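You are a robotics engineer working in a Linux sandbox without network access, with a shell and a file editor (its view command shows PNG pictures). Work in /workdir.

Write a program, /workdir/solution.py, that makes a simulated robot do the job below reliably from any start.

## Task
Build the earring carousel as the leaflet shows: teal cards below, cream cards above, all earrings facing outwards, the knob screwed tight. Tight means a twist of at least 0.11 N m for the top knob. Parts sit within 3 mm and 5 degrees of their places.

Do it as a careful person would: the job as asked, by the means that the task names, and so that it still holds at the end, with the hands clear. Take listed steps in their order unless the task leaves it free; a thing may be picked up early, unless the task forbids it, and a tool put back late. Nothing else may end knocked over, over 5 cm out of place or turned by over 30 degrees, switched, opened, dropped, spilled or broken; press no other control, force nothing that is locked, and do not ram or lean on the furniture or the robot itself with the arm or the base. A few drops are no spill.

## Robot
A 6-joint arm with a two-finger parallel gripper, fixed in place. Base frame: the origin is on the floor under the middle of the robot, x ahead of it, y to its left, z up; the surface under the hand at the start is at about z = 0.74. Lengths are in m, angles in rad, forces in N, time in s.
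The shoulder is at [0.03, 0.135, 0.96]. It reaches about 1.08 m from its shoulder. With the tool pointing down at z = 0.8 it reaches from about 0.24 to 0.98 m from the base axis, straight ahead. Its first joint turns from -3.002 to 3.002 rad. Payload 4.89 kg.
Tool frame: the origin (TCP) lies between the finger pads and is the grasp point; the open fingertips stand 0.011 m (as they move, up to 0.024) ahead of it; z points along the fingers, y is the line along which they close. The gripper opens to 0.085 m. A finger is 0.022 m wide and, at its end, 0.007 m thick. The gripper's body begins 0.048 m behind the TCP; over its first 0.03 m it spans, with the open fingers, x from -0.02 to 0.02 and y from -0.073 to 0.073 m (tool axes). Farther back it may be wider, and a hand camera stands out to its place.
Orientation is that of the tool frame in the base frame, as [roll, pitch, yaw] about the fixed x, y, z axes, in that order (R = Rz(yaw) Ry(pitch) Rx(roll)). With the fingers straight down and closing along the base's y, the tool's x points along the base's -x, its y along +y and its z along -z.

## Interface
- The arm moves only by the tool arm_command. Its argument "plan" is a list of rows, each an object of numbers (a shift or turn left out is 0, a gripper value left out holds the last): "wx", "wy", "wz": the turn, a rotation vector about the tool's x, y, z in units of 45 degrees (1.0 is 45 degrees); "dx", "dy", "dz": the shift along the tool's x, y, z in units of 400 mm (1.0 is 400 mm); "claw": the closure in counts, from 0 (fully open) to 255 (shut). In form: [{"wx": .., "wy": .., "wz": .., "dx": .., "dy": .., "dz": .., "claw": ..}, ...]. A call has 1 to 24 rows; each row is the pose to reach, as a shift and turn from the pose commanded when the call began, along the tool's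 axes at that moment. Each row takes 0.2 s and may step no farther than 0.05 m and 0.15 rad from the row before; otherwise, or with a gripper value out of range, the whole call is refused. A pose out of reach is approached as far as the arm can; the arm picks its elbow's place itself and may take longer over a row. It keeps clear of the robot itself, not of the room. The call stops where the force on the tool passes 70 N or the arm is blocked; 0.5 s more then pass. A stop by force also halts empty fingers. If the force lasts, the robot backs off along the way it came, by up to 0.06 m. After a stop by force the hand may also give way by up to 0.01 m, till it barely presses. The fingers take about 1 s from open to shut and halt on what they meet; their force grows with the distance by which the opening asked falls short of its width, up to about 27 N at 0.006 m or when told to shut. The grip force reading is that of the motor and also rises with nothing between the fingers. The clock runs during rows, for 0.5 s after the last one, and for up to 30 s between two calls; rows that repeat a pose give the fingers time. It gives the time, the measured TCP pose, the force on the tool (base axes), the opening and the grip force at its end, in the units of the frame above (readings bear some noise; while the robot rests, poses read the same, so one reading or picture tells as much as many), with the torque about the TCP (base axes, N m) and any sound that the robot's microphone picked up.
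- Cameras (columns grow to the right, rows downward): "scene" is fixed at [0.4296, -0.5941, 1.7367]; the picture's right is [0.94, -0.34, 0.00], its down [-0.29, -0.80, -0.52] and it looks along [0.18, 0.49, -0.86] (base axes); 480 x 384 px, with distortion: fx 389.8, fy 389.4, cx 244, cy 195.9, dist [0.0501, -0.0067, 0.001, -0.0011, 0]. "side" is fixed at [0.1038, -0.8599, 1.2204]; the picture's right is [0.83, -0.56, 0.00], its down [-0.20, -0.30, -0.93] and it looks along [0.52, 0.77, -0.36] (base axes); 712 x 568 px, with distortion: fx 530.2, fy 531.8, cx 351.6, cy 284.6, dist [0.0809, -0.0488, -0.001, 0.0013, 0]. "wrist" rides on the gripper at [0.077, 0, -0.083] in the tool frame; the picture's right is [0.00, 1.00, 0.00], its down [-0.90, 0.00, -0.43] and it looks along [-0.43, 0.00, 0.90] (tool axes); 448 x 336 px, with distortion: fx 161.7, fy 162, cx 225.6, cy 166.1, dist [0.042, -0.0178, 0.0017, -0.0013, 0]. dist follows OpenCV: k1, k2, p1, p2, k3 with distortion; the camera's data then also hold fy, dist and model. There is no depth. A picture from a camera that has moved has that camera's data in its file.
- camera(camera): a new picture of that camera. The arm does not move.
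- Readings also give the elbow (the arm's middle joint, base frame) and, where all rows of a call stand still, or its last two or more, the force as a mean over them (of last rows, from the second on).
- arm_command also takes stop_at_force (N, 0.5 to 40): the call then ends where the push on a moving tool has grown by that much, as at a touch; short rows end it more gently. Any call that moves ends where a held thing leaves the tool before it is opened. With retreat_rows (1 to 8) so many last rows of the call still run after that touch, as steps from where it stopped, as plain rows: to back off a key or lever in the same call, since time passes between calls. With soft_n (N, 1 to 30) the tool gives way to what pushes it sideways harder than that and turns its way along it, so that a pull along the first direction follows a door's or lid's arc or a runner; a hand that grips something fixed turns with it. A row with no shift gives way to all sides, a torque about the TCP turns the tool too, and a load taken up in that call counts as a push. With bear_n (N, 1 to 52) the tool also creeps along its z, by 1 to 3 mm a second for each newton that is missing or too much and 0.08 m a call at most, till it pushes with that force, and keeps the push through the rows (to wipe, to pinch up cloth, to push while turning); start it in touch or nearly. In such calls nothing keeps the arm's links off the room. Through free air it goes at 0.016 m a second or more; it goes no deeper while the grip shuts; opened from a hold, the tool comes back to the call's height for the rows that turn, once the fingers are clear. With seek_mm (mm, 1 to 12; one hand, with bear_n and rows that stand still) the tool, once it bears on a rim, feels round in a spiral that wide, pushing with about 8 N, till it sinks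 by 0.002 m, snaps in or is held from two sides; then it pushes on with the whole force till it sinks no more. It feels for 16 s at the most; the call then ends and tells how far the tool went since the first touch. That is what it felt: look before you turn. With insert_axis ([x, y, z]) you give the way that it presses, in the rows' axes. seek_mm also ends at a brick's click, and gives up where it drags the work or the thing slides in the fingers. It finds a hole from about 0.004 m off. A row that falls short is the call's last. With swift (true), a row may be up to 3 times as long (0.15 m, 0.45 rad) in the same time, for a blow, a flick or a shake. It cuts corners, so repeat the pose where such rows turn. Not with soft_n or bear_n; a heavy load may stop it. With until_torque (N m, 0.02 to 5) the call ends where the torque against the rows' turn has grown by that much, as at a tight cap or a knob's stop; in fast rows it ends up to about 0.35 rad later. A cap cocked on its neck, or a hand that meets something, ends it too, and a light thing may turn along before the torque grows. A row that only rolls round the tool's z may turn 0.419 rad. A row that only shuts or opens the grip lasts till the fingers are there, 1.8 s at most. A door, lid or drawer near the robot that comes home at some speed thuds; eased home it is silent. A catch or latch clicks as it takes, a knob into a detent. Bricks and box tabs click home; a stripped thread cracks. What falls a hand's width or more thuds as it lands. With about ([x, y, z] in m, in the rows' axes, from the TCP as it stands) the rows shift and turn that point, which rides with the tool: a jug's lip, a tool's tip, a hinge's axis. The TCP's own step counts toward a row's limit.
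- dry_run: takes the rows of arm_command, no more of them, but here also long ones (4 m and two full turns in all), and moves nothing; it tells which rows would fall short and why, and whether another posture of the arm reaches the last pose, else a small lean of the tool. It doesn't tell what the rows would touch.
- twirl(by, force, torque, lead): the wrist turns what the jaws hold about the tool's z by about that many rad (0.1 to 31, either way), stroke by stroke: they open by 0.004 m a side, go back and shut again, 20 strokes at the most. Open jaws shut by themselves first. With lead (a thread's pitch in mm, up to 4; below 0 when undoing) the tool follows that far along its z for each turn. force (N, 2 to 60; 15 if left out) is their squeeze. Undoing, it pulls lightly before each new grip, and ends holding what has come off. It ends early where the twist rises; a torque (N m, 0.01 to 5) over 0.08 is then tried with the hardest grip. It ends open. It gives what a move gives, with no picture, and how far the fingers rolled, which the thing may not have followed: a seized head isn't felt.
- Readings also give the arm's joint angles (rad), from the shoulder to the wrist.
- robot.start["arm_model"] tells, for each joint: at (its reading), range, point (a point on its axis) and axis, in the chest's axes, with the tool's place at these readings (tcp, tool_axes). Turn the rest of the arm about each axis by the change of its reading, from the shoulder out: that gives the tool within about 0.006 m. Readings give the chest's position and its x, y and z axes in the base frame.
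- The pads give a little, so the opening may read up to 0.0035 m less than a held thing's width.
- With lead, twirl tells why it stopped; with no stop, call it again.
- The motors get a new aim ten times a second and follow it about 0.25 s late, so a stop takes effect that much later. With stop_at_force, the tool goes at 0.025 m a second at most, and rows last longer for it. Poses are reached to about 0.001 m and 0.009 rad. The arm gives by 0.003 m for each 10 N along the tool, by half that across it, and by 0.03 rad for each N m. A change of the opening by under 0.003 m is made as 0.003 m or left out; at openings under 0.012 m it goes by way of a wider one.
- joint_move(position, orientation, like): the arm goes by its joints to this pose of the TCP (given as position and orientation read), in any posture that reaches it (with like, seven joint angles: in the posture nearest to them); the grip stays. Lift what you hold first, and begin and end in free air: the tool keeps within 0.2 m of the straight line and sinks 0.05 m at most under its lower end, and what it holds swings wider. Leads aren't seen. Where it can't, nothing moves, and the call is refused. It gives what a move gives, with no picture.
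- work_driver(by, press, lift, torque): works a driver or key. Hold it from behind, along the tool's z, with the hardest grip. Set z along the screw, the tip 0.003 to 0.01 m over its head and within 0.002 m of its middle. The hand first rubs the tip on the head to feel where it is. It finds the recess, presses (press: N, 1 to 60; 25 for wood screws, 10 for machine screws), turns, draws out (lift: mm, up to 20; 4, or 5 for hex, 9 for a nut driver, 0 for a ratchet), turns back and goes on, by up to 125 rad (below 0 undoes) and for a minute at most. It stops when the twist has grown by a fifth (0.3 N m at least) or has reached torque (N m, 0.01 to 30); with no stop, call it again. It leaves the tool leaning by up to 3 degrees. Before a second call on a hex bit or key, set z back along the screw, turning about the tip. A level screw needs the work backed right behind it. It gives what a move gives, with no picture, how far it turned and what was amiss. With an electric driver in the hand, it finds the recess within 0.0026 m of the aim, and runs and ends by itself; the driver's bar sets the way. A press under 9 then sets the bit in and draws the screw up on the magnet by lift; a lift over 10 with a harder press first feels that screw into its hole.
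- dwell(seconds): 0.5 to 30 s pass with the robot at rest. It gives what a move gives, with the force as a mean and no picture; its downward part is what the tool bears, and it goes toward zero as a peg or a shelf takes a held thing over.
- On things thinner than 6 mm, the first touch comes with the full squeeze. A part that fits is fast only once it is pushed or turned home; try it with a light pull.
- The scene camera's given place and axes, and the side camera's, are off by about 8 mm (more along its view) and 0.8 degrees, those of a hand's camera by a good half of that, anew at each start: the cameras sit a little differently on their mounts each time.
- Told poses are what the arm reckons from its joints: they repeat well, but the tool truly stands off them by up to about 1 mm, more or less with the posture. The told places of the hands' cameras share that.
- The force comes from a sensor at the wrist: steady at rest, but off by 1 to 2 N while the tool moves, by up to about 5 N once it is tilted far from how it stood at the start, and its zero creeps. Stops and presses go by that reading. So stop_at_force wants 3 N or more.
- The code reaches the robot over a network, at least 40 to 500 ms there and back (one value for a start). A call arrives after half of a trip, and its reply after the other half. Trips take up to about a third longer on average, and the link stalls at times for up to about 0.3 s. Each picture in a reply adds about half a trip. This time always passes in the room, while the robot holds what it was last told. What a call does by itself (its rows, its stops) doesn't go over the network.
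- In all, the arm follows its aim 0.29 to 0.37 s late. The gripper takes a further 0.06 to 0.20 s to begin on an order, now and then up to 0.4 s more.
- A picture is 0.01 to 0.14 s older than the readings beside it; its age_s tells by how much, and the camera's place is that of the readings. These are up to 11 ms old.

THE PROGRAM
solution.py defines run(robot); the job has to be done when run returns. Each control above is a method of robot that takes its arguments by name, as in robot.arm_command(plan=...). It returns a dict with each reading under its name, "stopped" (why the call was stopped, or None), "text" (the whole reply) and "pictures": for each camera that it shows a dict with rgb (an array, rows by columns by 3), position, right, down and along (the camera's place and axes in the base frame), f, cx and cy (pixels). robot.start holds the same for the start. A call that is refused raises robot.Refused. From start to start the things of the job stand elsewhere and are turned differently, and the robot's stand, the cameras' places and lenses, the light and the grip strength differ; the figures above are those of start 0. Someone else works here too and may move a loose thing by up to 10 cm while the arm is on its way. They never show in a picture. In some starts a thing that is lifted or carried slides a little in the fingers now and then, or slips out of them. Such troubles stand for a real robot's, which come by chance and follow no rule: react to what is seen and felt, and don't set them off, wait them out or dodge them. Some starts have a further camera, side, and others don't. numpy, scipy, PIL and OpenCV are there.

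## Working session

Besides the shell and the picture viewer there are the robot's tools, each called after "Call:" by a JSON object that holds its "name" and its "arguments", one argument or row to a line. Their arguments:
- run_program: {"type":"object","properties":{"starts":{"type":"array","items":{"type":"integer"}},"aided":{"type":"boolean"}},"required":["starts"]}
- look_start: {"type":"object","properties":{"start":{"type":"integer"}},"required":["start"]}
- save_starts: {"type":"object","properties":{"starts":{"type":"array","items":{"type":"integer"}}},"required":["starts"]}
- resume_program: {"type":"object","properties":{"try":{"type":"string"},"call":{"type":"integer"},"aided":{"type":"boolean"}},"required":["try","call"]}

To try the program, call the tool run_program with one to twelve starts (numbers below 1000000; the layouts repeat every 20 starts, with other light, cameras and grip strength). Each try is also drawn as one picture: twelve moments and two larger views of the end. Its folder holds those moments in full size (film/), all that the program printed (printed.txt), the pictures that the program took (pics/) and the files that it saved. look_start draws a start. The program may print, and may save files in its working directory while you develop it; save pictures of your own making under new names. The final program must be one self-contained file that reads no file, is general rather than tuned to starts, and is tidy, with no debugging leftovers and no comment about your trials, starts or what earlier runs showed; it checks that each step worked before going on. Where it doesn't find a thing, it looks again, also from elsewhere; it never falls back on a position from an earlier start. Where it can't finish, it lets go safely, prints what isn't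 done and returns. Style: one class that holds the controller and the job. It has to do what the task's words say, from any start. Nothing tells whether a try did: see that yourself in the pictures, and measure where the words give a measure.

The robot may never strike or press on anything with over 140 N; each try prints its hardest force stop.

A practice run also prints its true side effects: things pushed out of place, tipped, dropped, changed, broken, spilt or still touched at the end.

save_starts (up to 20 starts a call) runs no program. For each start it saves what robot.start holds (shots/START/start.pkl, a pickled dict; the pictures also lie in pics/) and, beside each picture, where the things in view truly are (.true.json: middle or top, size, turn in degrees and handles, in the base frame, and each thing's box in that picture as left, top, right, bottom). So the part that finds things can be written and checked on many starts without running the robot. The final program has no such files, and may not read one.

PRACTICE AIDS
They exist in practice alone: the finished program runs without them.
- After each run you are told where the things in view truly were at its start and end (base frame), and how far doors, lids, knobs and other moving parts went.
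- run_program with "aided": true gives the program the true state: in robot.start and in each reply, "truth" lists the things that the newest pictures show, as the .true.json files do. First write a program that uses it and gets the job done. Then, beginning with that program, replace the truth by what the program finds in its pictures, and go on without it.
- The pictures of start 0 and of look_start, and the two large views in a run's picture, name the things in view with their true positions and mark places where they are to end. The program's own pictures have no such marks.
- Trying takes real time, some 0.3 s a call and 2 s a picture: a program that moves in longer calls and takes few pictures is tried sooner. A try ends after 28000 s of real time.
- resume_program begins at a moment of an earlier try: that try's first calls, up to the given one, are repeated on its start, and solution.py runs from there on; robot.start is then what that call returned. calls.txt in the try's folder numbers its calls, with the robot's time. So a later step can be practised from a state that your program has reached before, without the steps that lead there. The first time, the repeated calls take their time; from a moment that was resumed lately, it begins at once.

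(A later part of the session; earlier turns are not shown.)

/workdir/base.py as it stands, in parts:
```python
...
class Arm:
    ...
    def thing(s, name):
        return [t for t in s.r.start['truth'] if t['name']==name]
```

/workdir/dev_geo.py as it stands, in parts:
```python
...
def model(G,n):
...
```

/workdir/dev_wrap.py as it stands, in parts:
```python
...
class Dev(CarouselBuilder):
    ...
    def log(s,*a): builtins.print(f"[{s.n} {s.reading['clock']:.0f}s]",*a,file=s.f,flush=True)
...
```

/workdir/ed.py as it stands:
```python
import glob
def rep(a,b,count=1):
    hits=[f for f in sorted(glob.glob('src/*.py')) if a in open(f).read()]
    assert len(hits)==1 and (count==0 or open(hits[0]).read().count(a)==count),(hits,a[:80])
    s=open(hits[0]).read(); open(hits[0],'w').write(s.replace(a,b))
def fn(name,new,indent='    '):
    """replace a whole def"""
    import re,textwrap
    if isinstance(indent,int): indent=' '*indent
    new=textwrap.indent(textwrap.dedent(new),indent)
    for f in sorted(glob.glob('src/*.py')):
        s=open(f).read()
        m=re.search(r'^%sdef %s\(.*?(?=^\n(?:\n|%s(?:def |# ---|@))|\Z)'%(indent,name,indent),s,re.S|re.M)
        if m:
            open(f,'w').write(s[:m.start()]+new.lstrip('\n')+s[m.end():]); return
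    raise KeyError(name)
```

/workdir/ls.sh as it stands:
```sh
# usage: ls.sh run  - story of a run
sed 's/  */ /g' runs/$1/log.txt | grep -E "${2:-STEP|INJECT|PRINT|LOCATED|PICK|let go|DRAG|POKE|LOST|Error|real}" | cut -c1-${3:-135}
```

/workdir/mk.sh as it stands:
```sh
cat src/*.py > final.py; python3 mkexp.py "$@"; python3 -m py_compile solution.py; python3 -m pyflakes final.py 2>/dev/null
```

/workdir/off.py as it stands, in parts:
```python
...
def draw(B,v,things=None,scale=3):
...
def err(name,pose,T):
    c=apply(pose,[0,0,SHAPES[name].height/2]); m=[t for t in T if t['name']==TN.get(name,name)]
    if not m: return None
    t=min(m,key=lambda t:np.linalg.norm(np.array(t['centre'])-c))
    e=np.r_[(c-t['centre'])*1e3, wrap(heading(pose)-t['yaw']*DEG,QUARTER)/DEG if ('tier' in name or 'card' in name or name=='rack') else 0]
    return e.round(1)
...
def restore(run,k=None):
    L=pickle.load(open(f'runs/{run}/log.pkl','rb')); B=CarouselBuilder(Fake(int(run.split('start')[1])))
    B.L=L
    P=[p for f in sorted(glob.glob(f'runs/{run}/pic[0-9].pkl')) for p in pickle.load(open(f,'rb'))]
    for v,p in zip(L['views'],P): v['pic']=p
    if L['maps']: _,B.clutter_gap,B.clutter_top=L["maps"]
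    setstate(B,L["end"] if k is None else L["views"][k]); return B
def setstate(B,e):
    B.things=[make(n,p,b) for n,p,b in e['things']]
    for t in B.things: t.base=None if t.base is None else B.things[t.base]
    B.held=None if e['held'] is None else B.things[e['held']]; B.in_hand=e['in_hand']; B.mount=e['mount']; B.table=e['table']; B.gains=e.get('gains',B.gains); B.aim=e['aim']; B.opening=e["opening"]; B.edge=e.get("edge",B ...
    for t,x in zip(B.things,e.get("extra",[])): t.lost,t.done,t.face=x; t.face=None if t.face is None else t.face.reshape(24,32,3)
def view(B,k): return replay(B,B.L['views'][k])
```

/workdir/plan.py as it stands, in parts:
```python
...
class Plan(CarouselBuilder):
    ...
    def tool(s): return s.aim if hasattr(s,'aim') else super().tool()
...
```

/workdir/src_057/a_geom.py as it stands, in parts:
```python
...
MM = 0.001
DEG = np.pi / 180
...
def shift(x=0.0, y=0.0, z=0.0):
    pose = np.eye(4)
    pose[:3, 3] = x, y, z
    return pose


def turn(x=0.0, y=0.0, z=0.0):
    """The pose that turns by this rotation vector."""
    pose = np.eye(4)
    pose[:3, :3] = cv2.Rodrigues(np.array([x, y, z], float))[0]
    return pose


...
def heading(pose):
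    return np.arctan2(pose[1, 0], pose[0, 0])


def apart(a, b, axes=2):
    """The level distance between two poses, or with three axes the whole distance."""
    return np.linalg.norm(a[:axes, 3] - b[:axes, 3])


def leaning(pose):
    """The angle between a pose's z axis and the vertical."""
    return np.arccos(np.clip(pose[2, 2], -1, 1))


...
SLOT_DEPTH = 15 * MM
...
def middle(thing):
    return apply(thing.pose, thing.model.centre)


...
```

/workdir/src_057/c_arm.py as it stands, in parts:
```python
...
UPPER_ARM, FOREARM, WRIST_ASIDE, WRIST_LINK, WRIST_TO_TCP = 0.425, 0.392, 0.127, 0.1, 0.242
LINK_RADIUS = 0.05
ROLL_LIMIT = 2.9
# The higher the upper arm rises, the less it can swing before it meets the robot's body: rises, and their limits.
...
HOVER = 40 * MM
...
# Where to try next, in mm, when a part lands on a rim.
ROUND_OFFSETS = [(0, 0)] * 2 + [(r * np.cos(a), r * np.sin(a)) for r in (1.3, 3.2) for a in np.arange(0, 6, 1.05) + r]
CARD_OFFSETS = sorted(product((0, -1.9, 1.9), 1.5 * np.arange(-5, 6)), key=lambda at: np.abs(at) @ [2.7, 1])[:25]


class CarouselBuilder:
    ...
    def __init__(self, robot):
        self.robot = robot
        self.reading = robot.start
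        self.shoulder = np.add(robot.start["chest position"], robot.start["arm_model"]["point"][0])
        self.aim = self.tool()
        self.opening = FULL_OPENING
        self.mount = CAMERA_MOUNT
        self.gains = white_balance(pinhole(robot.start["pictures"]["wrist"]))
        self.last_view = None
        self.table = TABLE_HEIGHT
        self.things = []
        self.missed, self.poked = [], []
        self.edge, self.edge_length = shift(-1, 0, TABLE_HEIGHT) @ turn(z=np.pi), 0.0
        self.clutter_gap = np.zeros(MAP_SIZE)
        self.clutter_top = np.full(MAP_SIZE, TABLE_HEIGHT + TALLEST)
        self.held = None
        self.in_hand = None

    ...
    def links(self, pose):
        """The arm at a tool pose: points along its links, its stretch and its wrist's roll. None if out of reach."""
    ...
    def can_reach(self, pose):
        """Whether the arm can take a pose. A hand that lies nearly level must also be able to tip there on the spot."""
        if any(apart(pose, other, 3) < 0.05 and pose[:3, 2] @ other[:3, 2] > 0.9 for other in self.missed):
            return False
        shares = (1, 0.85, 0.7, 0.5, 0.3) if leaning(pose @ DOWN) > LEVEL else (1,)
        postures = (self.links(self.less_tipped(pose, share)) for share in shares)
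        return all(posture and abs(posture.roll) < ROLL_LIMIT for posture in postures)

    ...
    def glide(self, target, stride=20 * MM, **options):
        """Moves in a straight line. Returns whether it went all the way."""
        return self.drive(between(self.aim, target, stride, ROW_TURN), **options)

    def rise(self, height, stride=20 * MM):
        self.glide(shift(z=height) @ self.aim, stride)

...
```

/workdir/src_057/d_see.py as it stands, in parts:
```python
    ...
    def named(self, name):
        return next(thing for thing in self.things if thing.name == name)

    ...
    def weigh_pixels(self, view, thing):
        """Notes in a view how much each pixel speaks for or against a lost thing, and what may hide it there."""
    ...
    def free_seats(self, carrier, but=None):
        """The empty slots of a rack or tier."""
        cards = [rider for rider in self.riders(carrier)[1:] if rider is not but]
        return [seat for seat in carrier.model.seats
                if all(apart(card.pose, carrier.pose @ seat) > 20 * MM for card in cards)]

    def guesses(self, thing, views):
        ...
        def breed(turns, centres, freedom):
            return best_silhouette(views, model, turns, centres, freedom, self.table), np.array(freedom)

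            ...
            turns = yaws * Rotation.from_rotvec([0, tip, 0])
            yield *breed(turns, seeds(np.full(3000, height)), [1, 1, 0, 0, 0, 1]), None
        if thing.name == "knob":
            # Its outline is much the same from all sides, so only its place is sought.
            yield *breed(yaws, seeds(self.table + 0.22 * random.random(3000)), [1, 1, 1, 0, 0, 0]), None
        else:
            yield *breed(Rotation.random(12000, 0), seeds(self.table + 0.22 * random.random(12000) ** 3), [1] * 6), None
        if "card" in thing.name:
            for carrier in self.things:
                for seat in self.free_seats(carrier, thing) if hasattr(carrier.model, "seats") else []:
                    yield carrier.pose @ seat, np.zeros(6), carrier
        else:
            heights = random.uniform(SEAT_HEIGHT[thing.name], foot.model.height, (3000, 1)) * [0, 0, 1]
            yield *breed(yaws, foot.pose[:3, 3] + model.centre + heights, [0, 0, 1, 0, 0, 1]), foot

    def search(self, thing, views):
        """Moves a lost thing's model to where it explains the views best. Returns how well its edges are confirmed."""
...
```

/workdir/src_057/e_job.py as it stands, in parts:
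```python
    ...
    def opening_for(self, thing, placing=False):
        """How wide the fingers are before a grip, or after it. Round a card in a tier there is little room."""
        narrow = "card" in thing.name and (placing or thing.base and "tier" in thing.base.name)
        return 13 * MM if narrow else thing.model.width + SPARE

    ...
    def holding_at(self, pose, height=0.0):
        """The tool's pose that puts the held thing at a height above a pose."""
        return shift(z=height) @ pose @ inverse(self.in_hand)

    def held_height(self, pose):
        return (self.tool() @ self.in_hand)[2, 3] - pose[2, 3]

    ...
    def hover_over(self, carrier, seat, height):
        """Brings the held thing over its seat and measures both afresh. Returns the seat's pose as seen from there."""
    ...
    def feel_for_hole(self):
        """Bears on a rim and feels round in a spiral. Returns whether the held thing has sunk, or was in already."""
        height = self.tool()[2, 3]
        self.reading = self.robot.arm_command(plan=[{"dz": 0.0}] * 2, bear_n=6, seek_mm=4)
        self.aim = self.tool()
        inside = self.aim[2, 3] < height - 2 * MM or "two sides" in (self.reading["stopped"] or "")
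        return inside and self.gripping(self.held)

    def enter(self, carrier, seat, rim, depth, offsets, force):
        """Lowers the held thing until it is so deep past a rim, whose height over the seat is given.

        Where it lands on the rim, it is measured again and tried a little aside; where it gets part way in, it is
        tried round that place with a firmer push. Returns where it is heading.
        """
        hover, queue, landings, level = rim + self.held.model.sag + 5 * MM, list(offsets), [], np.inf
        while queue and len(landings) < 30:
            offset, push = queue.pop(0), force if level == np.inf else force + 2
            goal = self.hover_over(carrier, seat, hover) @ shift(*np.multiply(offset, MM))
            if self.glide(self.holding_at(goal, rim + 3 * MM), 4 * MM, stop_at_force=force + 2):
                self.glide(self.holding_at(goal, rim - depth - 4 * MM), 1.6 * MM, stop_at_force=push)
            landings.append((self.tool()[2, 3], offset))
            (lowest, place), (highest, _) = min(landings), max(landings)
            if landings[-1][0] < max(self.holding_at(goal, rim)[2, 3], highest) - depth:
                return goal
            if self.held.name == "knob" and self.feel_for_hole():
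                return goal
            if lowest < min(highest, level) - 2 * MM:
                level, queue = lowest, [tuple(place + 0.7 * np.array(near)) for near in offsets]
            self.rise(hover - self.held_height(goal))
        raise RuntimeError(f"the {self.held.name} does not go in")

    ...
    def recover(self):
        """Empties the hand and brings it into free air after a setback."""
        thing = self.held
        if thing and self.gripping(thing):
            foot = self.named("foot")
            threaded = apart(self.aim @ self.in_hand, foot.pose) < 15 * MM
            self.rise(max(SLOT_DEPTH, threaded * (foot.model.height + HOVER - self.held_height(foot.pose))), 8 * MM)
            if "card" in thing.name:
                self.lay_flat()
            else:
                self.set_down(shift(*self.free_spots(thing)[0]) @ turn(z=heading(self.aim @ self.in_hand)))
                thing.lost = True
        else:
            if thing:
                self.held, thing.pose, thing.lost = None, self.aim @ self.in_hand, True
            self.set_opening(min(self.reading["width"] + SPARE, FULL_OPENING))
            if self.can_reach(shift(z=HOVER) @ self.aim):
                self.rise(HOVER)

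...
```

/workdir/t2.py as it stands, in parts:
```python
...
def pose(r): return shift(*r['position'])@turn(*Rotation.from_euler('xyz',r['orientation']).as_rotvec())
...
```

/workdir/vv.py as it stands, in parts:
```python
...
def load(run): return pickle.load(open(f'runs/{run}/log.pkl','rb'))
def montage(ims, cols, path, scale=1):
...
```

```bash
cd /workdir; cat > e11.py <<'EOF'
exec(open('ed.py').read())
rep("LINK_RADIUS = 0.05\n","LINK_RADIUS = 0.066\n")
rep('''CARD_OFFSETS = sorted(product((0, -1.9, 1.9), 1.5 * np.arange(-5, 6)), key=lambda at: np.abs(at) @ [2.7, 1])[:25]
''','''CARD_OFFSETS = ([(0, side * y) for y in (1.2, 0, 2.4, 0.6, 1.8, 3.6, 3, 4.8, 6) for side in (-1, 1)]
                + [(x, y) for y in (0, -1.2, 1.2) for x in (-1.7, 1.7)])
''')
rep('''ROUND_OFFSETS = [(0, 0)] * 2 + [''','''ROUND_OFFSETS = [(0, 0)] + [''')
rep('''                self.aim = self.tool()
                raise RuntimeError(f"the arm {stop}")''','''                self.aim = self.tool()
                self.missed += [self.aim] if "blocked" in stop else []
                raise RuntimeError(f"the arm {stop}")''')
rep('''            if self.can_reach(shift(z=HOVER) @ self.aim):
                self.rise(HOVER)''','''            if self.links(shift(z=HOVER) @ self.aim):
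                self.rise(HOVER)''')
fn('enter','''
def enter(self, carrier, seat, rim, depth, offsets, force):
    """Lowers the held thing until it is so deep past a rim, whose height over the seat is given.

    Where it lands on the rim, it is measured again and tried a little aside; where it gets part way in, it is
    tried round that place with a firmer push. Returns where it is heading.
    """
    hover, queue, level, push = rim + self.held.model.sag + 5 * MM, [(0, 0)] + offsets, rim - 3 * MM, force
    while queue:
        offset = queue.pop(0)
        goal = self.hover_over(carrier, seat, hover) @ shift(*np.multiply(offset, MM))
        self.glide(self.holding_at(goal, rim - depth - 4 * MM), 1.6 * MM, stop_at_force=push)
        height = self.held_height(goal)
        if height < rim - depth or self.held.name == "knob" and self.feel_for_hole():
            return goal
        if height < level:
            queue, level, push = [offset + 0.7 * np.array(near) for near in offsets], height - 2 * MM, force + 2
        self.rise(hover - self.held_height(goal))
    raise RuntimeError(f"the {self.held.name} does not go in")
''')
EOF
python3 e11.py; sh mk.sh; (python3 plan.py 0 1 2 3 4 5 6 7 8 9 > p_a.txt &  python3 plan.py 10 11 12 13 14 15 16 17 18 19 > p_b.txt; wait); cat p_a.txt p_b.txt | cut -c1-220
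```

```text
0 rows 1588 t 34 ri48 la40 te40 ^79/34 te40 ^72/34 te40 ^67/33 te40 sp40 sm0 kn0 cr30 cr30 cr30 cr15
1 rows 1522 t 26 ri40 la40 te40 te40 te40 te40 ^74/33 sp40 sm0 kn0 MOVEC0 cr15 cr30 cr30 cr30
2 rows 1528 t 26 ri48 la48 te40 ^79/34 te40 ^57/32 te40 te40 sp40 sm0 kn0 MOVEC0 cr30 cr30 cr30 cr30
3 rows 1504 t 27 ri40 la48 te40 te40 ^53/22 te40 te40 sp40 sm0 kn0 cr30 cr30 cr30 cr30 ^60/34
4 rows 1583 t 36 ri40 la48 te40 te40 ^71/34 te40 te40 sp40 sm0 kn15 MOVE1 kn0 cr30 cr30 cr30 cr30
5 rows 1575 t 26 ri40 la48 te40 te40 te40 ^67/33 te40 sp40 sm0 kn0 cr30 cr30 cr30 cr30
6 rows 1495 t 26 ri40 ^136/34 la40 te30 te40 ^51/24 te40 ^51/33 te40 sp40 sm0 kn0 cr30 cr30 ^67/34 cr30 cr30
7 rows 1549 t 27 ri48 la48 te40 te40 te40 te40 ^72/34 sp40 sm0 kn30 MOVE1 kn0 cr30 cr30 cr30 cr30
8 rows 1610 t 25 ri48 la48 te40 te0 MOVEC1 te40 te40 te40 ^52/31 sp40 sm0 kn0 cr30 cr30 cr30 cr30
9 rows 1577 t 26 ri40 la48 te40 te40 ^60/34 te40 ^51/63 te40 sp40 sm0 kn15 MOVE1 kn0 cr30 cr30 cr30 cr30
10 rows 1584 t 30 ri40 la48 te40 te30 te40 ^72/34 te40 ^77/32 sp40 sm0 kn0 cr30 cr30 cr30 cr30
11 rows 1628 t 26 ri40 la40 te40 te40 te40 te40 ^70/34 sp40 sm0 kn0 cr30 cr15 cr30 cr15
12 rows 1558 t 30 ri48 la48 te40 te40 te40 te30 ^50/32 sp40 sm0 kn0 cr30 cr30 cr30 cr40
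13 rows 1534 t 34 ri40 la48 MOVEC0 te30 ^58/33 MOVEC0 te48 ^52/29 te40 te40 sp40 sm0 kn0 cr30 cr30 cr30 cr30
14 rows 1601 t 31 ri48 la40 te30 te30 te40 te40 sp40 sm0 kn48 MOVE1 kn0 cr30 cr15 cr30 cr30
15 rows 1571 t 26 ri48 la48 te40 te40 ^73/34 te40 ^71/35 te40 sp40 sm0 kn0 cr30 cr30 cr30 cr30
16 rows 1508 t 24 ri48 la48 te40 te40 te30 te40 ^71/33 sp40 sm0 kn0 cr40 cr30 cr30 cr30
17 rows 1544 t 25 ri48 la48 te40 te40 te30 te40 sp40 sm0 kn0 cr30 cr30 cr30 cr30
18 rows 1548 t 26 ri48 la48 MOVEC0 te30 te40 ^72/33 MOVEC0 te40 ^71/33 te40 sp40 sm0 kn0 MOVEC0 cr15 cr30 cr30 MOVEC0 cr30
19 rows 1590 t 27 ri40 la40 te30 te40 ^61/27 te40 te40 sp40 sm0 kn0 cr30 cr15 cr30 cr30
```

```bash
cd /workdir; cat > e11.py <<'EOF'
exec(open('ed.py').read())
rep('''for y in (1.2, 0, 2.4, 0.6, 1.8, 3.6, 3, 4.8, 6) for side''','''for y in (1.2, 2.4, 0.6, 1.8, 3.6, 3, 4.8, 6) for side''')
rep('''for y in (0, -1.2, 1.2) for x in (-1.7, 1.7)])''','''for y in (0, -1.2, 1.2) for x in (0, -1.7, 1.7)])''')
EOF
python3 e11.py; sh mk.sh; (timeout 560 python3 mc.py "range(0,20)" > p_a.txt &  timeout 560 python3 mc.py "range(20,40)" > p_b.txt; wait); cat p_a.txt p_b.txt | cut -c1-170
```

```text
0 ok teal r 0.71 [ 710. -296.] [-101.   17.] t 19 D254 D235 D15 D45 te90
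1 ok teal r 0.79 [ 671. -504.] [-73. -54.] t 17 D277 D135 D1 D55 te90
2 ok teal r 0.81 [ 795. -342.] [-71. -12.] t 20 D236 D191 D55 te90
3 ok teal r 0.89 [909. 262.] [150.  10.] t 51 D246 D281 D282 D281 D128 D12 D48 te90
4 ok teal r 0.71 [ 685. -338.] [-72.  11.] t 16 D259 D242 D55 te90
5 ok teal r 0.92 [853. 464.] [34. 74.] t 33 D251 D277 D278 D92 D14 D46 te90
6 ok teal r 0.78 [ 657. -510.] [-72. -78.] t 16 D278 D120 D10 D51 te90
7 ok teal r 0.97 [1000. -249.] [90. 34.] t 13 D279 D220 D14 D57 te90
8 ok teal r 0.96 [ 925. -420.] [ 66. -23.] t 14 D201 D278 D196 D20 D35 te90
9 ok teal r 0.90 [893. 331.] [ -2. 114.] t 39 D278 D275 D282 D243 D20 D35 te90
10 ok teal r 0.87 [654. 638.] [-83.   8.] t 23 D279 D107 D8 D52 te90
11 ok teal r 0.58 [ 622. -156.] [-72. -14.] t 20 D250 D282 D68 D12 D48 te90
12 ok teal r 0.67 [ 713. -162.] [-87. -16.] t 17 D283 D259 D9 D51 te90
13 ok teal r 0.75 [ 756. -282.] [-81.  76.] t 22 D233 D163 D6 D54 te90
14 ok teal r 0.79 [ 718. -432.] [-84.   1.] t 20 D255 D251 D20 D35 te90
15 ok teal r 0.77 [730. 381.] [-65.  46.] t 35 D278 D281 D277 D116 D2 D55 te90
16 ok teal r 0.84 [800. 401.] [-76.  53.] t 28 D281 D278 D282 D40 D20 D35 te90
17 ok teal r 0.85 [844. 320.] [-91.  84.] t 40 D283 D277 D281 D137 D14 D47 te90
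18 ok teal r 0.74 [ 667. -424.] [-89. -21.] t 19 D224 D276 D18 D40 te90
19 ok teal r 0.72 [ 677. -380.] [-70. -37.] t 18 D243 D278 D15 D57 te90
20 ok cream r 0.75 [807. -81.] [ 2. 96.] t 54 D282 D207 D283 D276 D280 D172 D17 D41 cr90
21 ok cream r 1.01 [ 813. -666.] [ 68. -80.] t 14 D279 D250 D20 D35 cr90
22 ok cream r 0.74 [776. 165.] [-72.  42.] t 29 D281 D275 D156 D9 D52 cr90
23 ok cream r 0.68 [ 634. -361.] [-96.  41.] t 19 D282 D163 D18 D39 cr90
24 ok cream r 0.80 [ 837. -188.] [88. 26.] t 44 D268 D246 D277 D104 D17 D41 cr90
25 ok cream r 0.88 [941. -84.] [ 87. -10.] t 34 D225 D257 D279 D20 D37 cr90
26 ok cream r 0.76 [ 817. -106.] [61. 17.] t 46 D274 D214 D283 D278 D279 D76 D7 D53 cr90
27 ok cream r 0.77 [ 757. -319.] [-103.   10.] t 16 D282 D185 D20 D47 cr90
28 ok cream r 0.99 [ 828. -620.] [  1. -90.] t 16 D279 D163 D14 D46 cr90
29 ok cream r 0.85 [ 683. -578.] [ -75. -100.] t 15 D282 D67 D12 D49 cr90
30 ok cream r 0.80 [823. 225.] [55. 81.] t 27 D274 D283 D111 D5 D54 cr90
31 ok cream r 0.67 [ 648. -317.] [-79.  27.] t 19 D281 D202 D16 D44 cr90
32 ok cream r 0.75 [811.   2.] [ 6. 80.] t 28 D249 D278 D277 D127 D10 D50 cr90
33 ok cream r 0.75 [ 780. -221.] [-64.   1.] t 22 D282 D156 D7 D53 cr90
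34 ok cream r 1.00 [ 819. -658.] [ 17. -89.] t 13 D281 D208 D7 D53 cr90
35 ok cream r 0.66 [702. 158.] [-93.  94.] t 35 D279 D279 D278 D8 D53 cr90
36 ok cream r 0.93 [958. 260.] [ 71. -21.] t 38 D227 D275 D282 D280 D151 D17 D42 cr90
37 ok cream r 0.96 [1002.  177.] [85.  7.] t 40 D205 D283 D278 D281 D219 D18 D39 cr90
38 ok cream r 0.82 [ 876. -111.] [ 35. -70.] t 42 D243 D255 D277 D196 D20 D35 cr90
```

```bash
cd /workdir; sh ls.sh 057_start144 "search|LOCATED|PRINT|let go|entered" 200 | tail -42 | head -24; cat show.py
```

```text
[381 837s] LOCATED cream card at [693.5 231.5 1. ] lean 90 x_up -1.00 top -158 base None err [ 0.5 -1.5 -1.3] yaw 20.6 tilt 90
[450 1022s] PRINT Setback at cream card 3: the arm stopped in row 24: the held thing left the tool; the commanded pose is now the measured one.
[455 1028s] search cream card [89] 0.9 at [ 525.3 -443.8 1. ] lean 90 x_up 1.00 top 93 base None err [-2.7 -1.8 -1.3] yaw -14.7 tilt 90 cpu 0.6
[458 1032s] search cream card [89, 90] 0.85 at [ 527.5 -442.8 1. ] lean 90 x_up 1.00 top 93 base None err [-0.5 -0.8 -1.3] yaw -3.5 tilt 90 cpu 1.1
[458 1032s] LOCATED cream card at [ 527.5 -442.8 1. ] lean 90 x_up -1.00 top -87 base None err [-0.5 -0.8 -1.3] yaw -1.5 tilt 90
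[570 1207s] entered [-0.6 7.3] h 17.7 F [0.0, -1.1, 0.3]
[571 1208s] let go at 17.6 F [-0.3, -1.5, 0.5]
[593 1251s] PRINT Setback at cream card 3: the cream card is not seen in its place.
[598 1259s] search cream card [114] 0.44 at [ 402.4 -571.4 32.4] lean 17 x_up -0.25 top -130 base None err [-167.6 -348.4 -33.9] yaw 40.4 tilt 3 cpu 0.6
[601 1265s] search cream card [114, 115] 0.24 at [ 477.8 -430.6 72.4] lean 159 x_up -0.10 top 54 base None err [ -92.2 -207.6 6.1] yaw -31.3 tilt 3 cpu 1.0
[604 1269s] search cream card [114, 115, 116] 0.44 at [ 628. -180.1 161. ] lean 0 x_up 0.00 top 0 base small tier err [-3. -4.1 -7.3] yaw -0.6 tilt 18 cpu 1.2
[608 1280s] search cream card [114, 115, 116, 117] 0.31 at [ 628. -180. 161.] lean 0 x_up 0.00 top 0 base small tier err [-3. -4. -7.3] yaw -0.6 tilt 18 cpu 1.4
[632 1314s] search cream card [114, 115, 116, 117, 118, 119, 120, 121, 122, 123, 124, 125] 0.3 at [ 627.5 -180.2 161. ] lean 0 x_up 0.00 top 0 base small tier err [-3.5 -4.2 -7.3] yaw -0.9 tilt 18 cpu
[636 1329s] search cream card [114, 115, 116, 117, 118, 119, 120, 121, 122, 123, 124, 125, 126] 0.27 at [ 628. -179.9 161. ] lean 0 x_up 0.00 top 0 base small tier err [-3. -3.9 -7.3] yaw -0.6 tilt 18
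[640 1345s] search cream card [114, 115, 116, 117, 118, 119, 120, 121, 122, 123, 124, 125, 126, 127] 0.27 at [ 628. -179.9 161. ] lean 0 x_up 0.00 top 0 base small tier err [-3. -3.9 -7.3] yaw -0.6 ti
[643 1354s] search cream card [114, 115, 116, 117, 118, 119, 120, 121, 122, 123, 124, 125, 126, 127, 128] 0.38 at [ 627.9 -179.6 161. ] lean 0 x_up 0.00 top 0 base small tier err [-3.1 -3.6 -7.3] yaw 
[670 1394s] search cream card [114, 115, 116, 117, 118, 119, 120, 121, 122, 123, 124, 125, 126, 127, 128, 129, 130, 131, 132, 133, 134, 135, 136, 137] 0.31 at [ 627.9 -179.7 161. ] lean 0 x_up 0.00 to
[674 1412s] search cream card [114, 115, 116, 117, 118, 119, 120, 121, 122, 123, 124, 125, 126, 127, 128, 129, 130, 131, 132, 133, 134, 135, 136, 137, 138] 0.22 at [ 628.1 -179.5 161. ] lean 0 x_up 0.
[678 1432s] search cream card [114, 115, 116, 117, 118, 119, 120, 121, 122, 123, 124, 125, 126, 127, 128, 129, 130, 131, 132, 133, 134, 135, 136, 137, 138, 139] 0.22 at [ 628.1 -179.5 161. ] lean 0 x_
[681 1443s] search cream card [114, 115, 116, 117, 118, 119, 120, 121, 122, 123, 124, 125, 126, 127, 128, 129, 130, 131, 132, 133, 134, 135, 136, 137, 138, 139, 140] 0.22 at [ 628.1 -179.5 161. ] lean
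[681 1443s] PRINT Setback at cream card 3: the cream card is nowhere to be seen.
[686 1458s] search cream card [141] 0.44 at [ 399. -572.5 35.4] lean 28 x_up -0.35 top -125 base None err [-171. -349.5 -30.9] yaw 30.5 tilt 3 cpu 0.5
[689 1464s] search cream card [141, 142] 0.07 at [ 420.5 -539.4 39.4] lean 174 x_up -0.03 top 39 base None err [-149.5 -316.4 -26.9] yaw -44.9 tilt 3 cpu 1.1
[693 1475s] search cream card [141, 142, 143] 0.13 at [634.7 257.6 37. ] lean 160 x_up 0.33 top -103 base None err [ 21.7 367.6 -29.3] yaw 21.7 tilt 3 cpu 1.2
exec(open('off.py').read())
# usage: show.py scale cols run:k[:x0,y0,w,h] ...
sc=float(sys.argv[1]); cols=int(sys.argv[2]); ims=[]; cache={}
for a in sys.argv[3:]:
    p=a.split(':'); 
    if p[0] not in cache: cache[p[0]]=restore(p[0])
    B=cache[p[0]]; k=int(p[1].rstrip('r')); setstate(B,B.L['views'][k]); v=view(B,k)
    im=draw(B,v,scale=sc) if not p[1].endswith('r') else cv2.resize(np.clip(v.rgb,0,255).astype(np.uint8),None,fx=sc,fy=sc,interpolation=cv2.INTER_CUBIC)
    if len(p)>2: x,y,w,h=(int(int(q)*sc) for q in p[2].split(',')); im=im[y:y+h,x:x+w].copy()
    cv2.putText(im,a[:3]+a[9:].split(':')[0]+':'+p[1],(3,14),0,0.5,(255,255,0),1); ims.append(im)
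montage(ims,cols,'v/a.png')
```

```bash
cd /workdir; cat > e11.py <<'EOF'
exec(open('ed.py').read())
rep('''            for carrier in self.things:
                for seat in self.free_seats(carrier, thing) if hasattr(carrier.model, "seats") else []:
                    yield carrier.pose @ seat, np.zeros(6), carrier
''','''            for carrier in self.things:
                for seat in self.free_seats(carrier, thing) if hasattr(carrier.model, "seats") else []:
                    yield carrier.pose @ seat, np.zeros(6), carrier
                    cocked = [carrier.pose @ seat @ shift(0, y, 13 * MM * abs(tilt) + 7 * MM) @ turn(x=tilt)
                              for y, tilt in random.uniform(-1, 1, (300, 2)) * [15 * MM, 35 * DEG]]
                    turns, centres = Rotation.from_matrix(np.array(cocked)[:, :3, :3]), np.array(cocked) @ [*model.centre, 1]
                    yield *breed(turns, centres[:, :3], [1] * 6), None
''')
EOF
cp src/d_see.py /tmp/d_see.py; python3 e11.py; cat > t48.py <<'EOF'
exec(open('off.py').read())
B=restore('057_start144',114); L=B.L
card=[t for t in B.things if t.lost][0]; V=[]
for k in range(114,119):
    setstate(B,L['views'][k]); card=[t for t in B.things if t.lost][0]; v=view(B,k); B.weigh_pixels(v,card); V.append(v)
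    t0=time.time(); r=B.search(card,V)
    print(k,round(r,2),middle(card)*1e3,leaning(card.pose)/DEG,card.pose[2,0],card.base and card.base.name,err(card.name,card.pose,L['views'][k]['truth']),time.time()-t0)
print([t for t in L['views'][117]['truth'] if t.get('tilt',0)>10])
montage([draw(B,v,[card],2) for v in V[1:]],2,'v/a.png')
EOF
python3 t48.py
```

```text
114 0.44 [ 402.45 -571.42  772.09] 16.97969521673074 -0.25318545877431686 None [-167.6 -348.4  -33.9   40.4] 1.7325074672698975
115 0.24 [ 477.84 -430.61  812.11] 159.08792033456572 -0.10359398411985615 None [ -92.2 -207.6    6.1  -31.3] 2.5608444213867188
116 0.49 [ 616.59 -199.93  905.4 ] 35.75219093021657 -0.029738633629464488 None [-14.4 -23.9  -2.6  -2. ] 3.7845704555511475
117 0.79 [ 629.75 -176.49  907.27] 17.691334055871238 -0.023482606917367883 None [-1.2 -0.5 -0.7 -1.7] 4.680808782577515
118 0.8 [ 629.55 -176.82  906.77] 18.649618883502914 -0.007172772037905974 None [-1.5 -0.8 -1.2 -0.7] 5.5453410148620605
[{'name': 'earring card', 'centre': [0.631, -0.176, 0.908], 'size': [0.052, 0.004, 0.068], 'yaw': 70.0, 'tilt': 18, 'foot_top_z': [0.867, 0.948]}]
```

View /workdir/v/a.png

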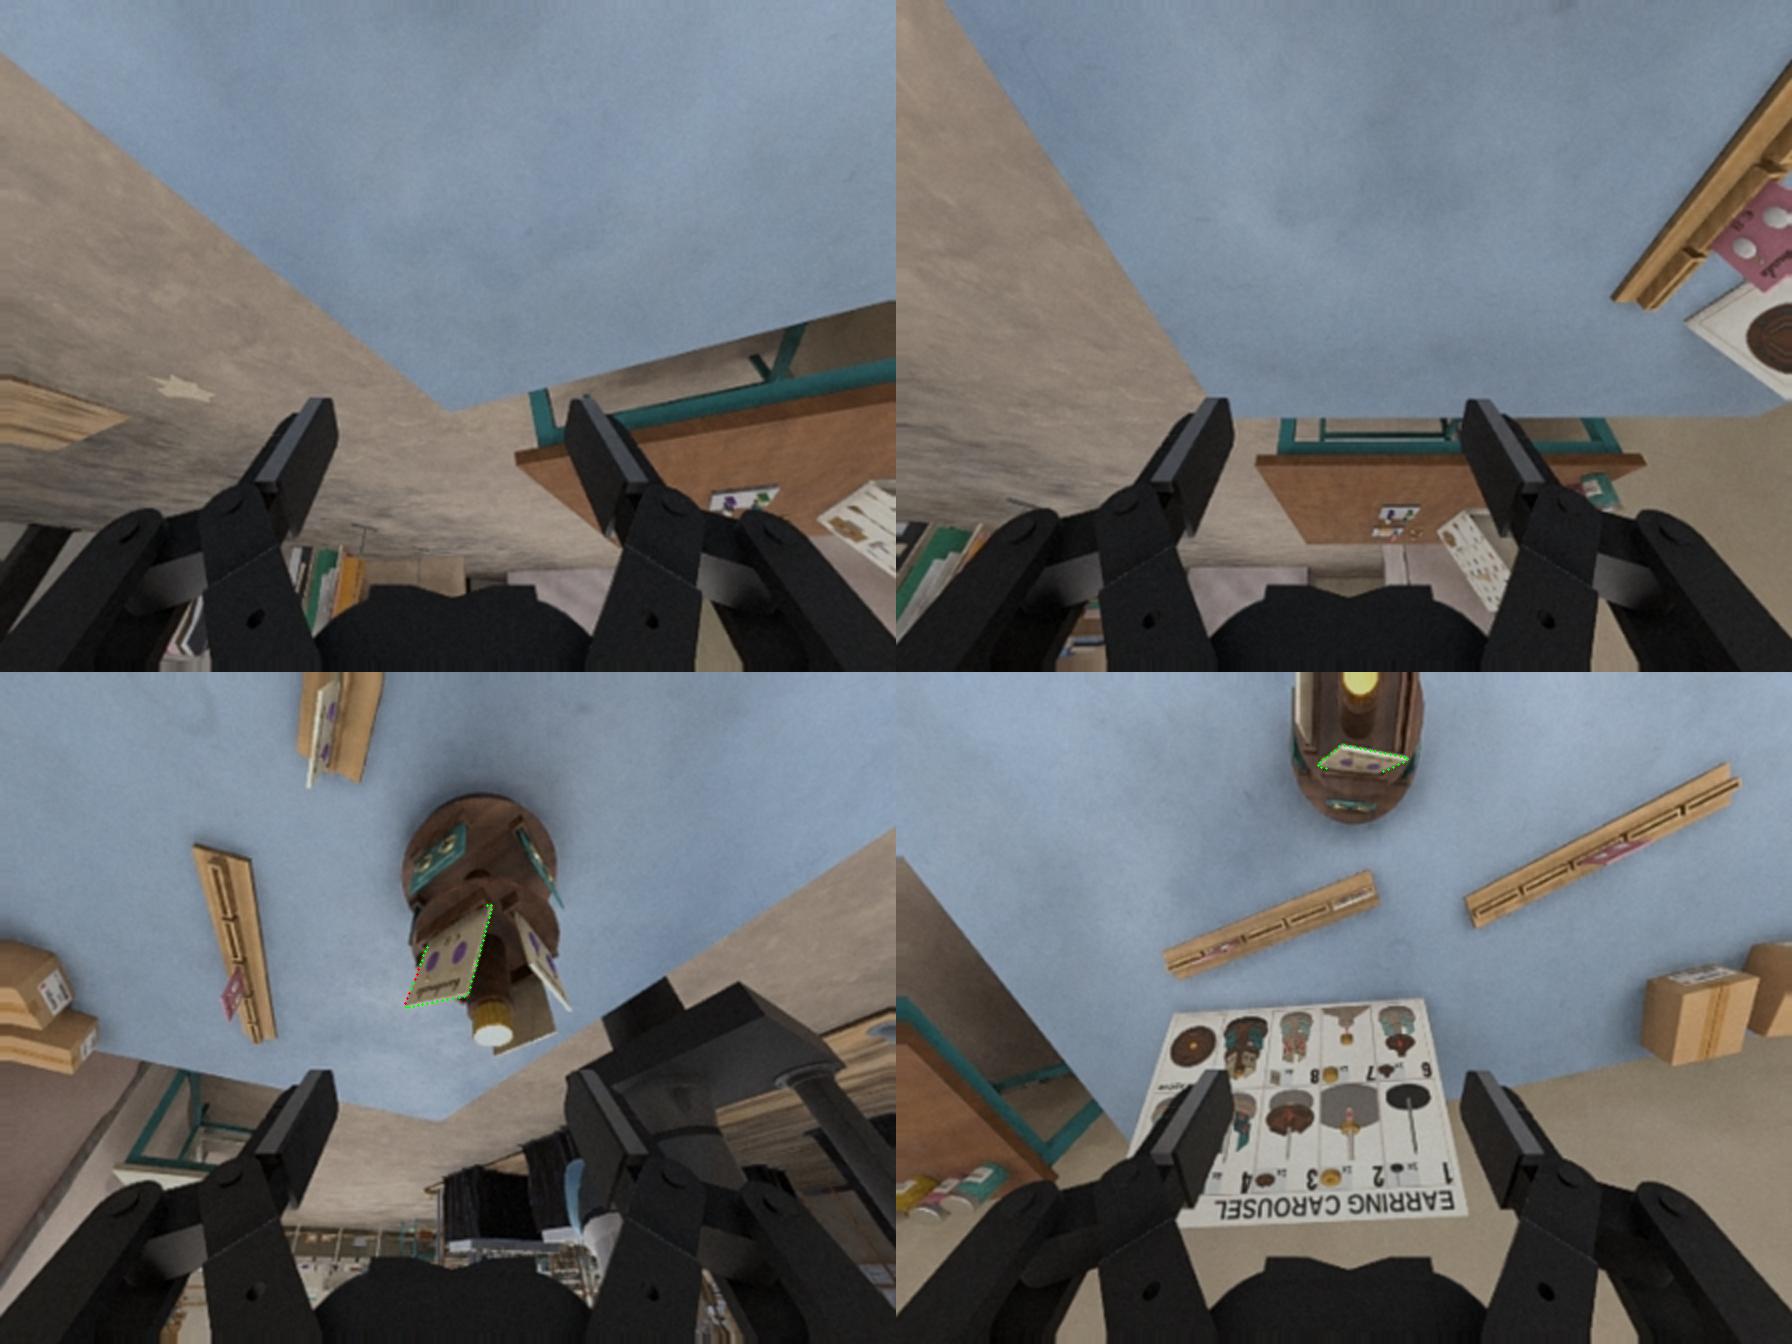

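```bash
cd /workdir; cp /tmp/d_see.py src/d_see.py; cat > e11.py <<'EOF'
exec(open('ed.py').read())
rep('''            for carrier in self.things:
                for seat in self.free_seats(carrier, thing) if hasattr(carrier.model, "seats") else []:
                    yield carrier.pose @ seat, np.zeros(6), carrier
''','''            slots = [(carrier.pose @ seat, np.zeros(6), carrier) for carrier in self.things
                     if hasattr(carrier.model, "seats") for seat in self.free_seats(carrier, thing)]
            yield from slots
            # A card may also stand cocked, with one corner in a slot.
            cocked = np.array([slot[0] @ shift(0, y, SLOT_DEPTH / 2 + 13 * MM * abs(tilt)) @ turn(x=tilt)
                               for slot in slots for y, tilt in random.uniform(-1, 1, (200, 2)) * [15 * MM, 35 * DEG]])
            yield *breed(Rotation.from_matrix(cocked[:, :3, :3]), cocked[:, :3] @ [*model.centre, 1], [1] * 6), None
''')
rep('''        narrow = "card" in thing.name and (placing or thing.base and "tier" in thing.base.name)
''','''        narrow = "card" in thing.name and (placing or apart(thing.pose, self.named("foot").pose) < 70 * MM)
''')
EOF
python3 e11.py; python3 t48.py; sh mk.sh "dict(limit=400,steps=3)" 057_start144:113:13 057_start145:88:14 057_start146:66:12; python3 - <<'EOF'
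import pickle
for r,ks in (('057_start144',range(108,116)),('057_start145',range(86,90)),('057_start146',range(64,68))):
    L=pickle.load(open(f'/workdir/runs/{r}/log.pkl','rb'))
    print(r,[(k,L['views'][k]['tag'],L['views'][k]['n'],L['views'][k]['step']) for k in ks])
EOF
```

```text
114 0.44 [ 402.45 -571.42  772.09] 16.97969521673074 -0.25318545877431686 None [-167.6 -348.4  -33.9   40.4] 0.7223219871520996
115 0.24 [ 477.84 -430.61  812.11] 159.08792033456572 -0.10359398411985615 None [ -92.2 -207.6    6.1  -31.3] 1.0863358974456787
116 0.44 [ 627.97 -180.1   900.68] 0.0 0.0 small tier [-3.  -4.1 -7.3 -0.6] 1.4711754322052002
117 0.8 [ 629.76 -176.47  907.27] 17.68305938777903 -0.023727716759174913 None [-1.2 -0.5 -0.7 -1.7] 2.048149585723877
118 0.8 [ 629.54 -176.82  906.76] 18.645790608644706 -0.00720407677945475 None [-1.5 -0.8 -1.2 -0.7] 2.277554750442505
[{'name': 'earring card', 'centre': [0.631, -0.176, 0.908], 'size': [0.052, 0.004, 0.068], 'yaw': 70.0, 'tilt': 18, 'foot_top_z': [0.867, 0.948]}]
057_start144:113:13 view 113 call 593 skip 13
057_start145:88:14 view 88 call 464 skip 14
057_start146:66:12 view 66 call 300 skip 12
057_start144 [(108, 'look_at', 577, 13), (109, 'look_at', 581, 13), (110, 'look_at', 584, 13), (111, 'look_at', 587, 13), (112, 'look_at', 590, 13), (113, 'look_at', 593, 13), (114, 'look_at', 598, 13), (115, 'look_at', 601, 13)]
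057_start145 [(86, 'look_at', 450, 14), (87, 'grasp', 453, 14), (88, 'look_at', 464, 14), (89, 'look_at', 467, 14)]
057_start146 [(64, 'look_at', 286, 12), (65, 'grasp', 289, 12), (66, 'look_at', 300, 12), (67, 'look_at', 303, 12)]
```

Call:
{"name": "resume_program", "arguments": {
  "try": "057_start144",
  "call": 593,
  "aided": true
}}

```text
start 144: the program ran to its end; ended at 1390 s after 74 calls; force stops 0; side effects: none; picture: runs/058_start144/film.png
truly, at the start (base frame, m): carousel foot middle [0.591, -0.166, 0.842], turned -94.0 degrees; bearing ring middle [0.609, 0.195, 0.745], turned 50.0 degrees; spacer tube middle [0.55, 0.229, 0.767], turned -92.0 degrees; large tier middle [0.591, 0.057, 0.76], turned 89.0 degrees; earring card middle [0.754, 0.245, 0.782], turned -78.0 degrees; earring card middle [0.797, 0.046, 0.782], turned -78.0 degrees; earring card middle [0.752, -0.28, 0.782], turned -86.0 degrees; earring card middle [0.756, -0.348, 0.782], turned -86.0 degrees; small tier middle [0.54, -0.413, 0.775], turned 1.0 degrees; earring card middle [0.768, 0.179, 0.782], turned -78.0 degrees; earring card middle [0.811, -0.021, 0.782], turned -78.0 degrees; earring card middle [0.747, -0.213, 0.782], turned -86.0 degrees; earring card middle [0.766, -0.484, 0.782], turned -86.0 degrees; top knob middle [0.743, -0.62, 0.749], turned 9.0 degrees; earring card middle [0.783, 0.112, 0.782], turned -78.0 degrees; card rack middle [0.784, 0.113, 0.751], turned -78.0 degrees
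truly, at the end (base frame, m): carousel foot middle [0.591, -0.166, 0.842], turned -94.0 degrees; bearing ring middle [0.591, -0.166, 0.761], turned -23.0 degrees; spacer tube middle [0.591, -0.166, 0.834], turned -85.0 degrees; large tier middle [0.591, -0.166, 0.786], turned 69.0 degrees; earring card middle [0.613, -0.11, 0.806], turned 159.0 degrees; earring card middle [0.57, -0.223, 0.806], turned -21.0 degrees; earring card middle [0.648, -0.188, 0.806], turned 69.0 degrees; earring card middle [0.534, -0.146, 0.806], turned -111.0 degrees; small tier middle [0.59, -0.166, 0.896], turned -20.0 degrees; earring card middle [0.63, -0.182, 0.901], turned 70.0 degrees; earring card middle [0.575, -0.206, 0.901], turned -20.0 degrees; earring card middle [0.605, -0.127, 0.901], turned 160.0 degrees; earring card middle [0.551, -0.151, 0.901], turned -110.0 degrees; top knob middle [0.591, -0.166, 0.941], turned 13.0 degrees; card rack middle [0.758, -0.348, 0.751], turned -86.0 degrees; earring card middle [0.783, 0.113, 0.782], turned -78.0 degrees
Setback at cream card 3: the cream card is not seen in its place.
The carousel is built.
```

Call:
{"name": "resume_program", "arguments": {
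  "try": "057_start145",
  "call": 464,
  "aided": true
}}

```text
start 145: the program ran to its end; ended at 1427 s after 154 calls; force stops 0; side effects: none; picture: runs/059_start145/film.png
truly, at the start (base frame, m): carousel foot middle [0.632, -0.101, 0.842], turned 21.0 degrees; bearing ring middle [1.007, 0.184, 0.745], turned -172.0 degrees; spacer tube middle [0.677, 0.358, 0.767], turned -74.0 degrees; large tier middle [0.575, 0.157, 0.76], turned -152.0 degrees; earring card middle [0.819, 0.391, 0.782], turned -79.0 degrees; earring card middle [0.857, 0.191, 0.782], turned -79.0 degrees; earring card middle [0.847, -0.141, 0.782], turned -95.0 degrees; earring card middle [0.841, -0.209, 0.782], turned -95.0 degrees; small tier middle [0.635, -0.289, 0.775], turned -122.0 degrees; earring card middle [0.831, 0.325, 0.782], turned -79.0 degrees; earring card middle [0.87, 0.124, 0.782], turned -79.0 degrees; earring card middle [0.853, -0.074, 0.782], turned -95.0 degrees; earring card middle [0.83, -0.345, 0.782], turned -95.0 degrees; top knob middle [0.751, -0.44, 0.749], turned 165.0 degrees; earring card middle [0.836, -0.277, 0.782], turned -95.0 degrees; card rack middle [0.843, -0.209, 0.751], turned -95.0 degrees
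truly, at the end (base frame, m): carousel foot middle [0.632, -0.101, 0.842], turned 21.0 degrees; bearing ring middle [0.632, -0.1, 0.761], turned -155.0 degrees; spacer tube middle [0.632, -0.101, 0.834], turned -72.0 degrees; large tier middle [0.632, -0.101, 0.786], turned -178.0 degrees; earring card middle [0.572, -0.104, 0.806], turned -88.0 degrees; earring card middle [0.635, -0.162, 0.806], turned 2.0 degrees; earring card middle [0.63, -0.04, 0.806], turned -178.0 degrees; earring card middle [0.693, -0.099, 0.806], turned 92.0 degrees; small tier middle [0.632, -0.101, 0.896], turned -87.0 degrees; earring card middle [0.634, -0.143, 0.901], turned 3.0 degrees; earring card middle [0.674, -0.099, 0.901], turned 93.0 degrees; earring card middle [0.63, -0.059, 0.901], turned 3.0 degrees; earring card middle [0.589, -0.103, 0.901], turned -87.0 degrees; top knob middle [0.632, -0.101, 0.941], turned 178.0 degrees; earring card middle [0.835, -0.277, 0.782], turned -95.0 degrees; card rack middle [0.843, -0.209, 0.751], turned -95.0 degrees
The carousel is built.
```

Call:
{"name": "resume_program", "arguments": {
  "try": "057_start146",
  "call": 300,
  "aided": true
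}}

```text
start 146: the program ran to its end; ended at 944 s after 129 calls; force stops 0; side effects: none; picture: runs/060_start146/film.png
truly, at the start (base frame, m): carousel foot middle [0.585, -0.198, 0.842], turned -90.0 degrees; bearing ring middle [0.86, -0.101, 0.745], turned -102.0 degrees; spacer tube middle [0.666, -0.052, 0.767], turned -161.0 degrees; large tier middle [0.518, -0.015, 0.76], turned -93.0 degrees; earring card middle [0.724, 0.147, 0.782], turned -84.0 degrees; earring card middle [0.747, -0.056, 0.782], turned -84.0 degrees; earring card middle [0.727, -0.364, 0.782], turned -90.0 degrees; earring card middle [0.727, -0.432, 0.782], turned -90.0 degrees; small tier middle [0.619, -0.365, 0.775], turned -176.0 degrees; earring card middle [0.731, 0.079, 0.782], turned -84.0 degrees; earring card middle [0.754, -0.123, 0.782], turned -84.0 degrees; earring card middle [0.728, -0.296, 0.782], turned -90.0 degrees; earring card middle [0.727, -0.568, 0.782], turned -90.0 degrees; top knob middle [0.433, -0.296, 0.749], turned 113.0 degrees; earring card middle [0.739, 0.012, 0.782], turned -84.0 degrees; card rack middle [0.741, 0.012, 0.751], turned -84.0 degrees
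truly, at the end (base frame, m): carousel foot middle [0.585, -0.198, 0.842], turned -90.0 degrees; bearing ring middle [0.585, -0.197, 0.761], turned -116.0 degrees; spacer tube middle [0.585, -0.198, 0.834], turned -167.0 degrees; large tier middle [0.584, -0.198, 0.786], turned -93.0 degrees; earring card middle [0.587, -0.138, 0.806], turned 177.0 degrees; earring card middle [0.581, -0.259, 0.806], turned -3.0 degrees; earring card middle [0.645, -0.202, 0.806], turned 87.0 degrees; earring card middle [0.524, -0.195, 0.806], turned -93.0 degrees; small tier middle [0.585, -0.198, 0.896], turned 177.0 degrees; earring card middle [0.587, -0.156, 0.901], turned 177.0 degrees; earring card middle [0.584, -0.241, 0.901], turned -3.0 degrees; earring card middle [0.626, -0.2, 0.901], turned -93.0 degrees; earring card middle [0.542, -0.197, 0.901], turned -93.0 degrees; top knob middle [0.585, -0.198, 0.941], turned 58.0 degrees; earring card middle [0.739, 0.012, 0.782], turned -84.0 degrees; card rack middle [0.741, 0.012, 0.751], turned -84.0 degrees
The carousel is built.
```

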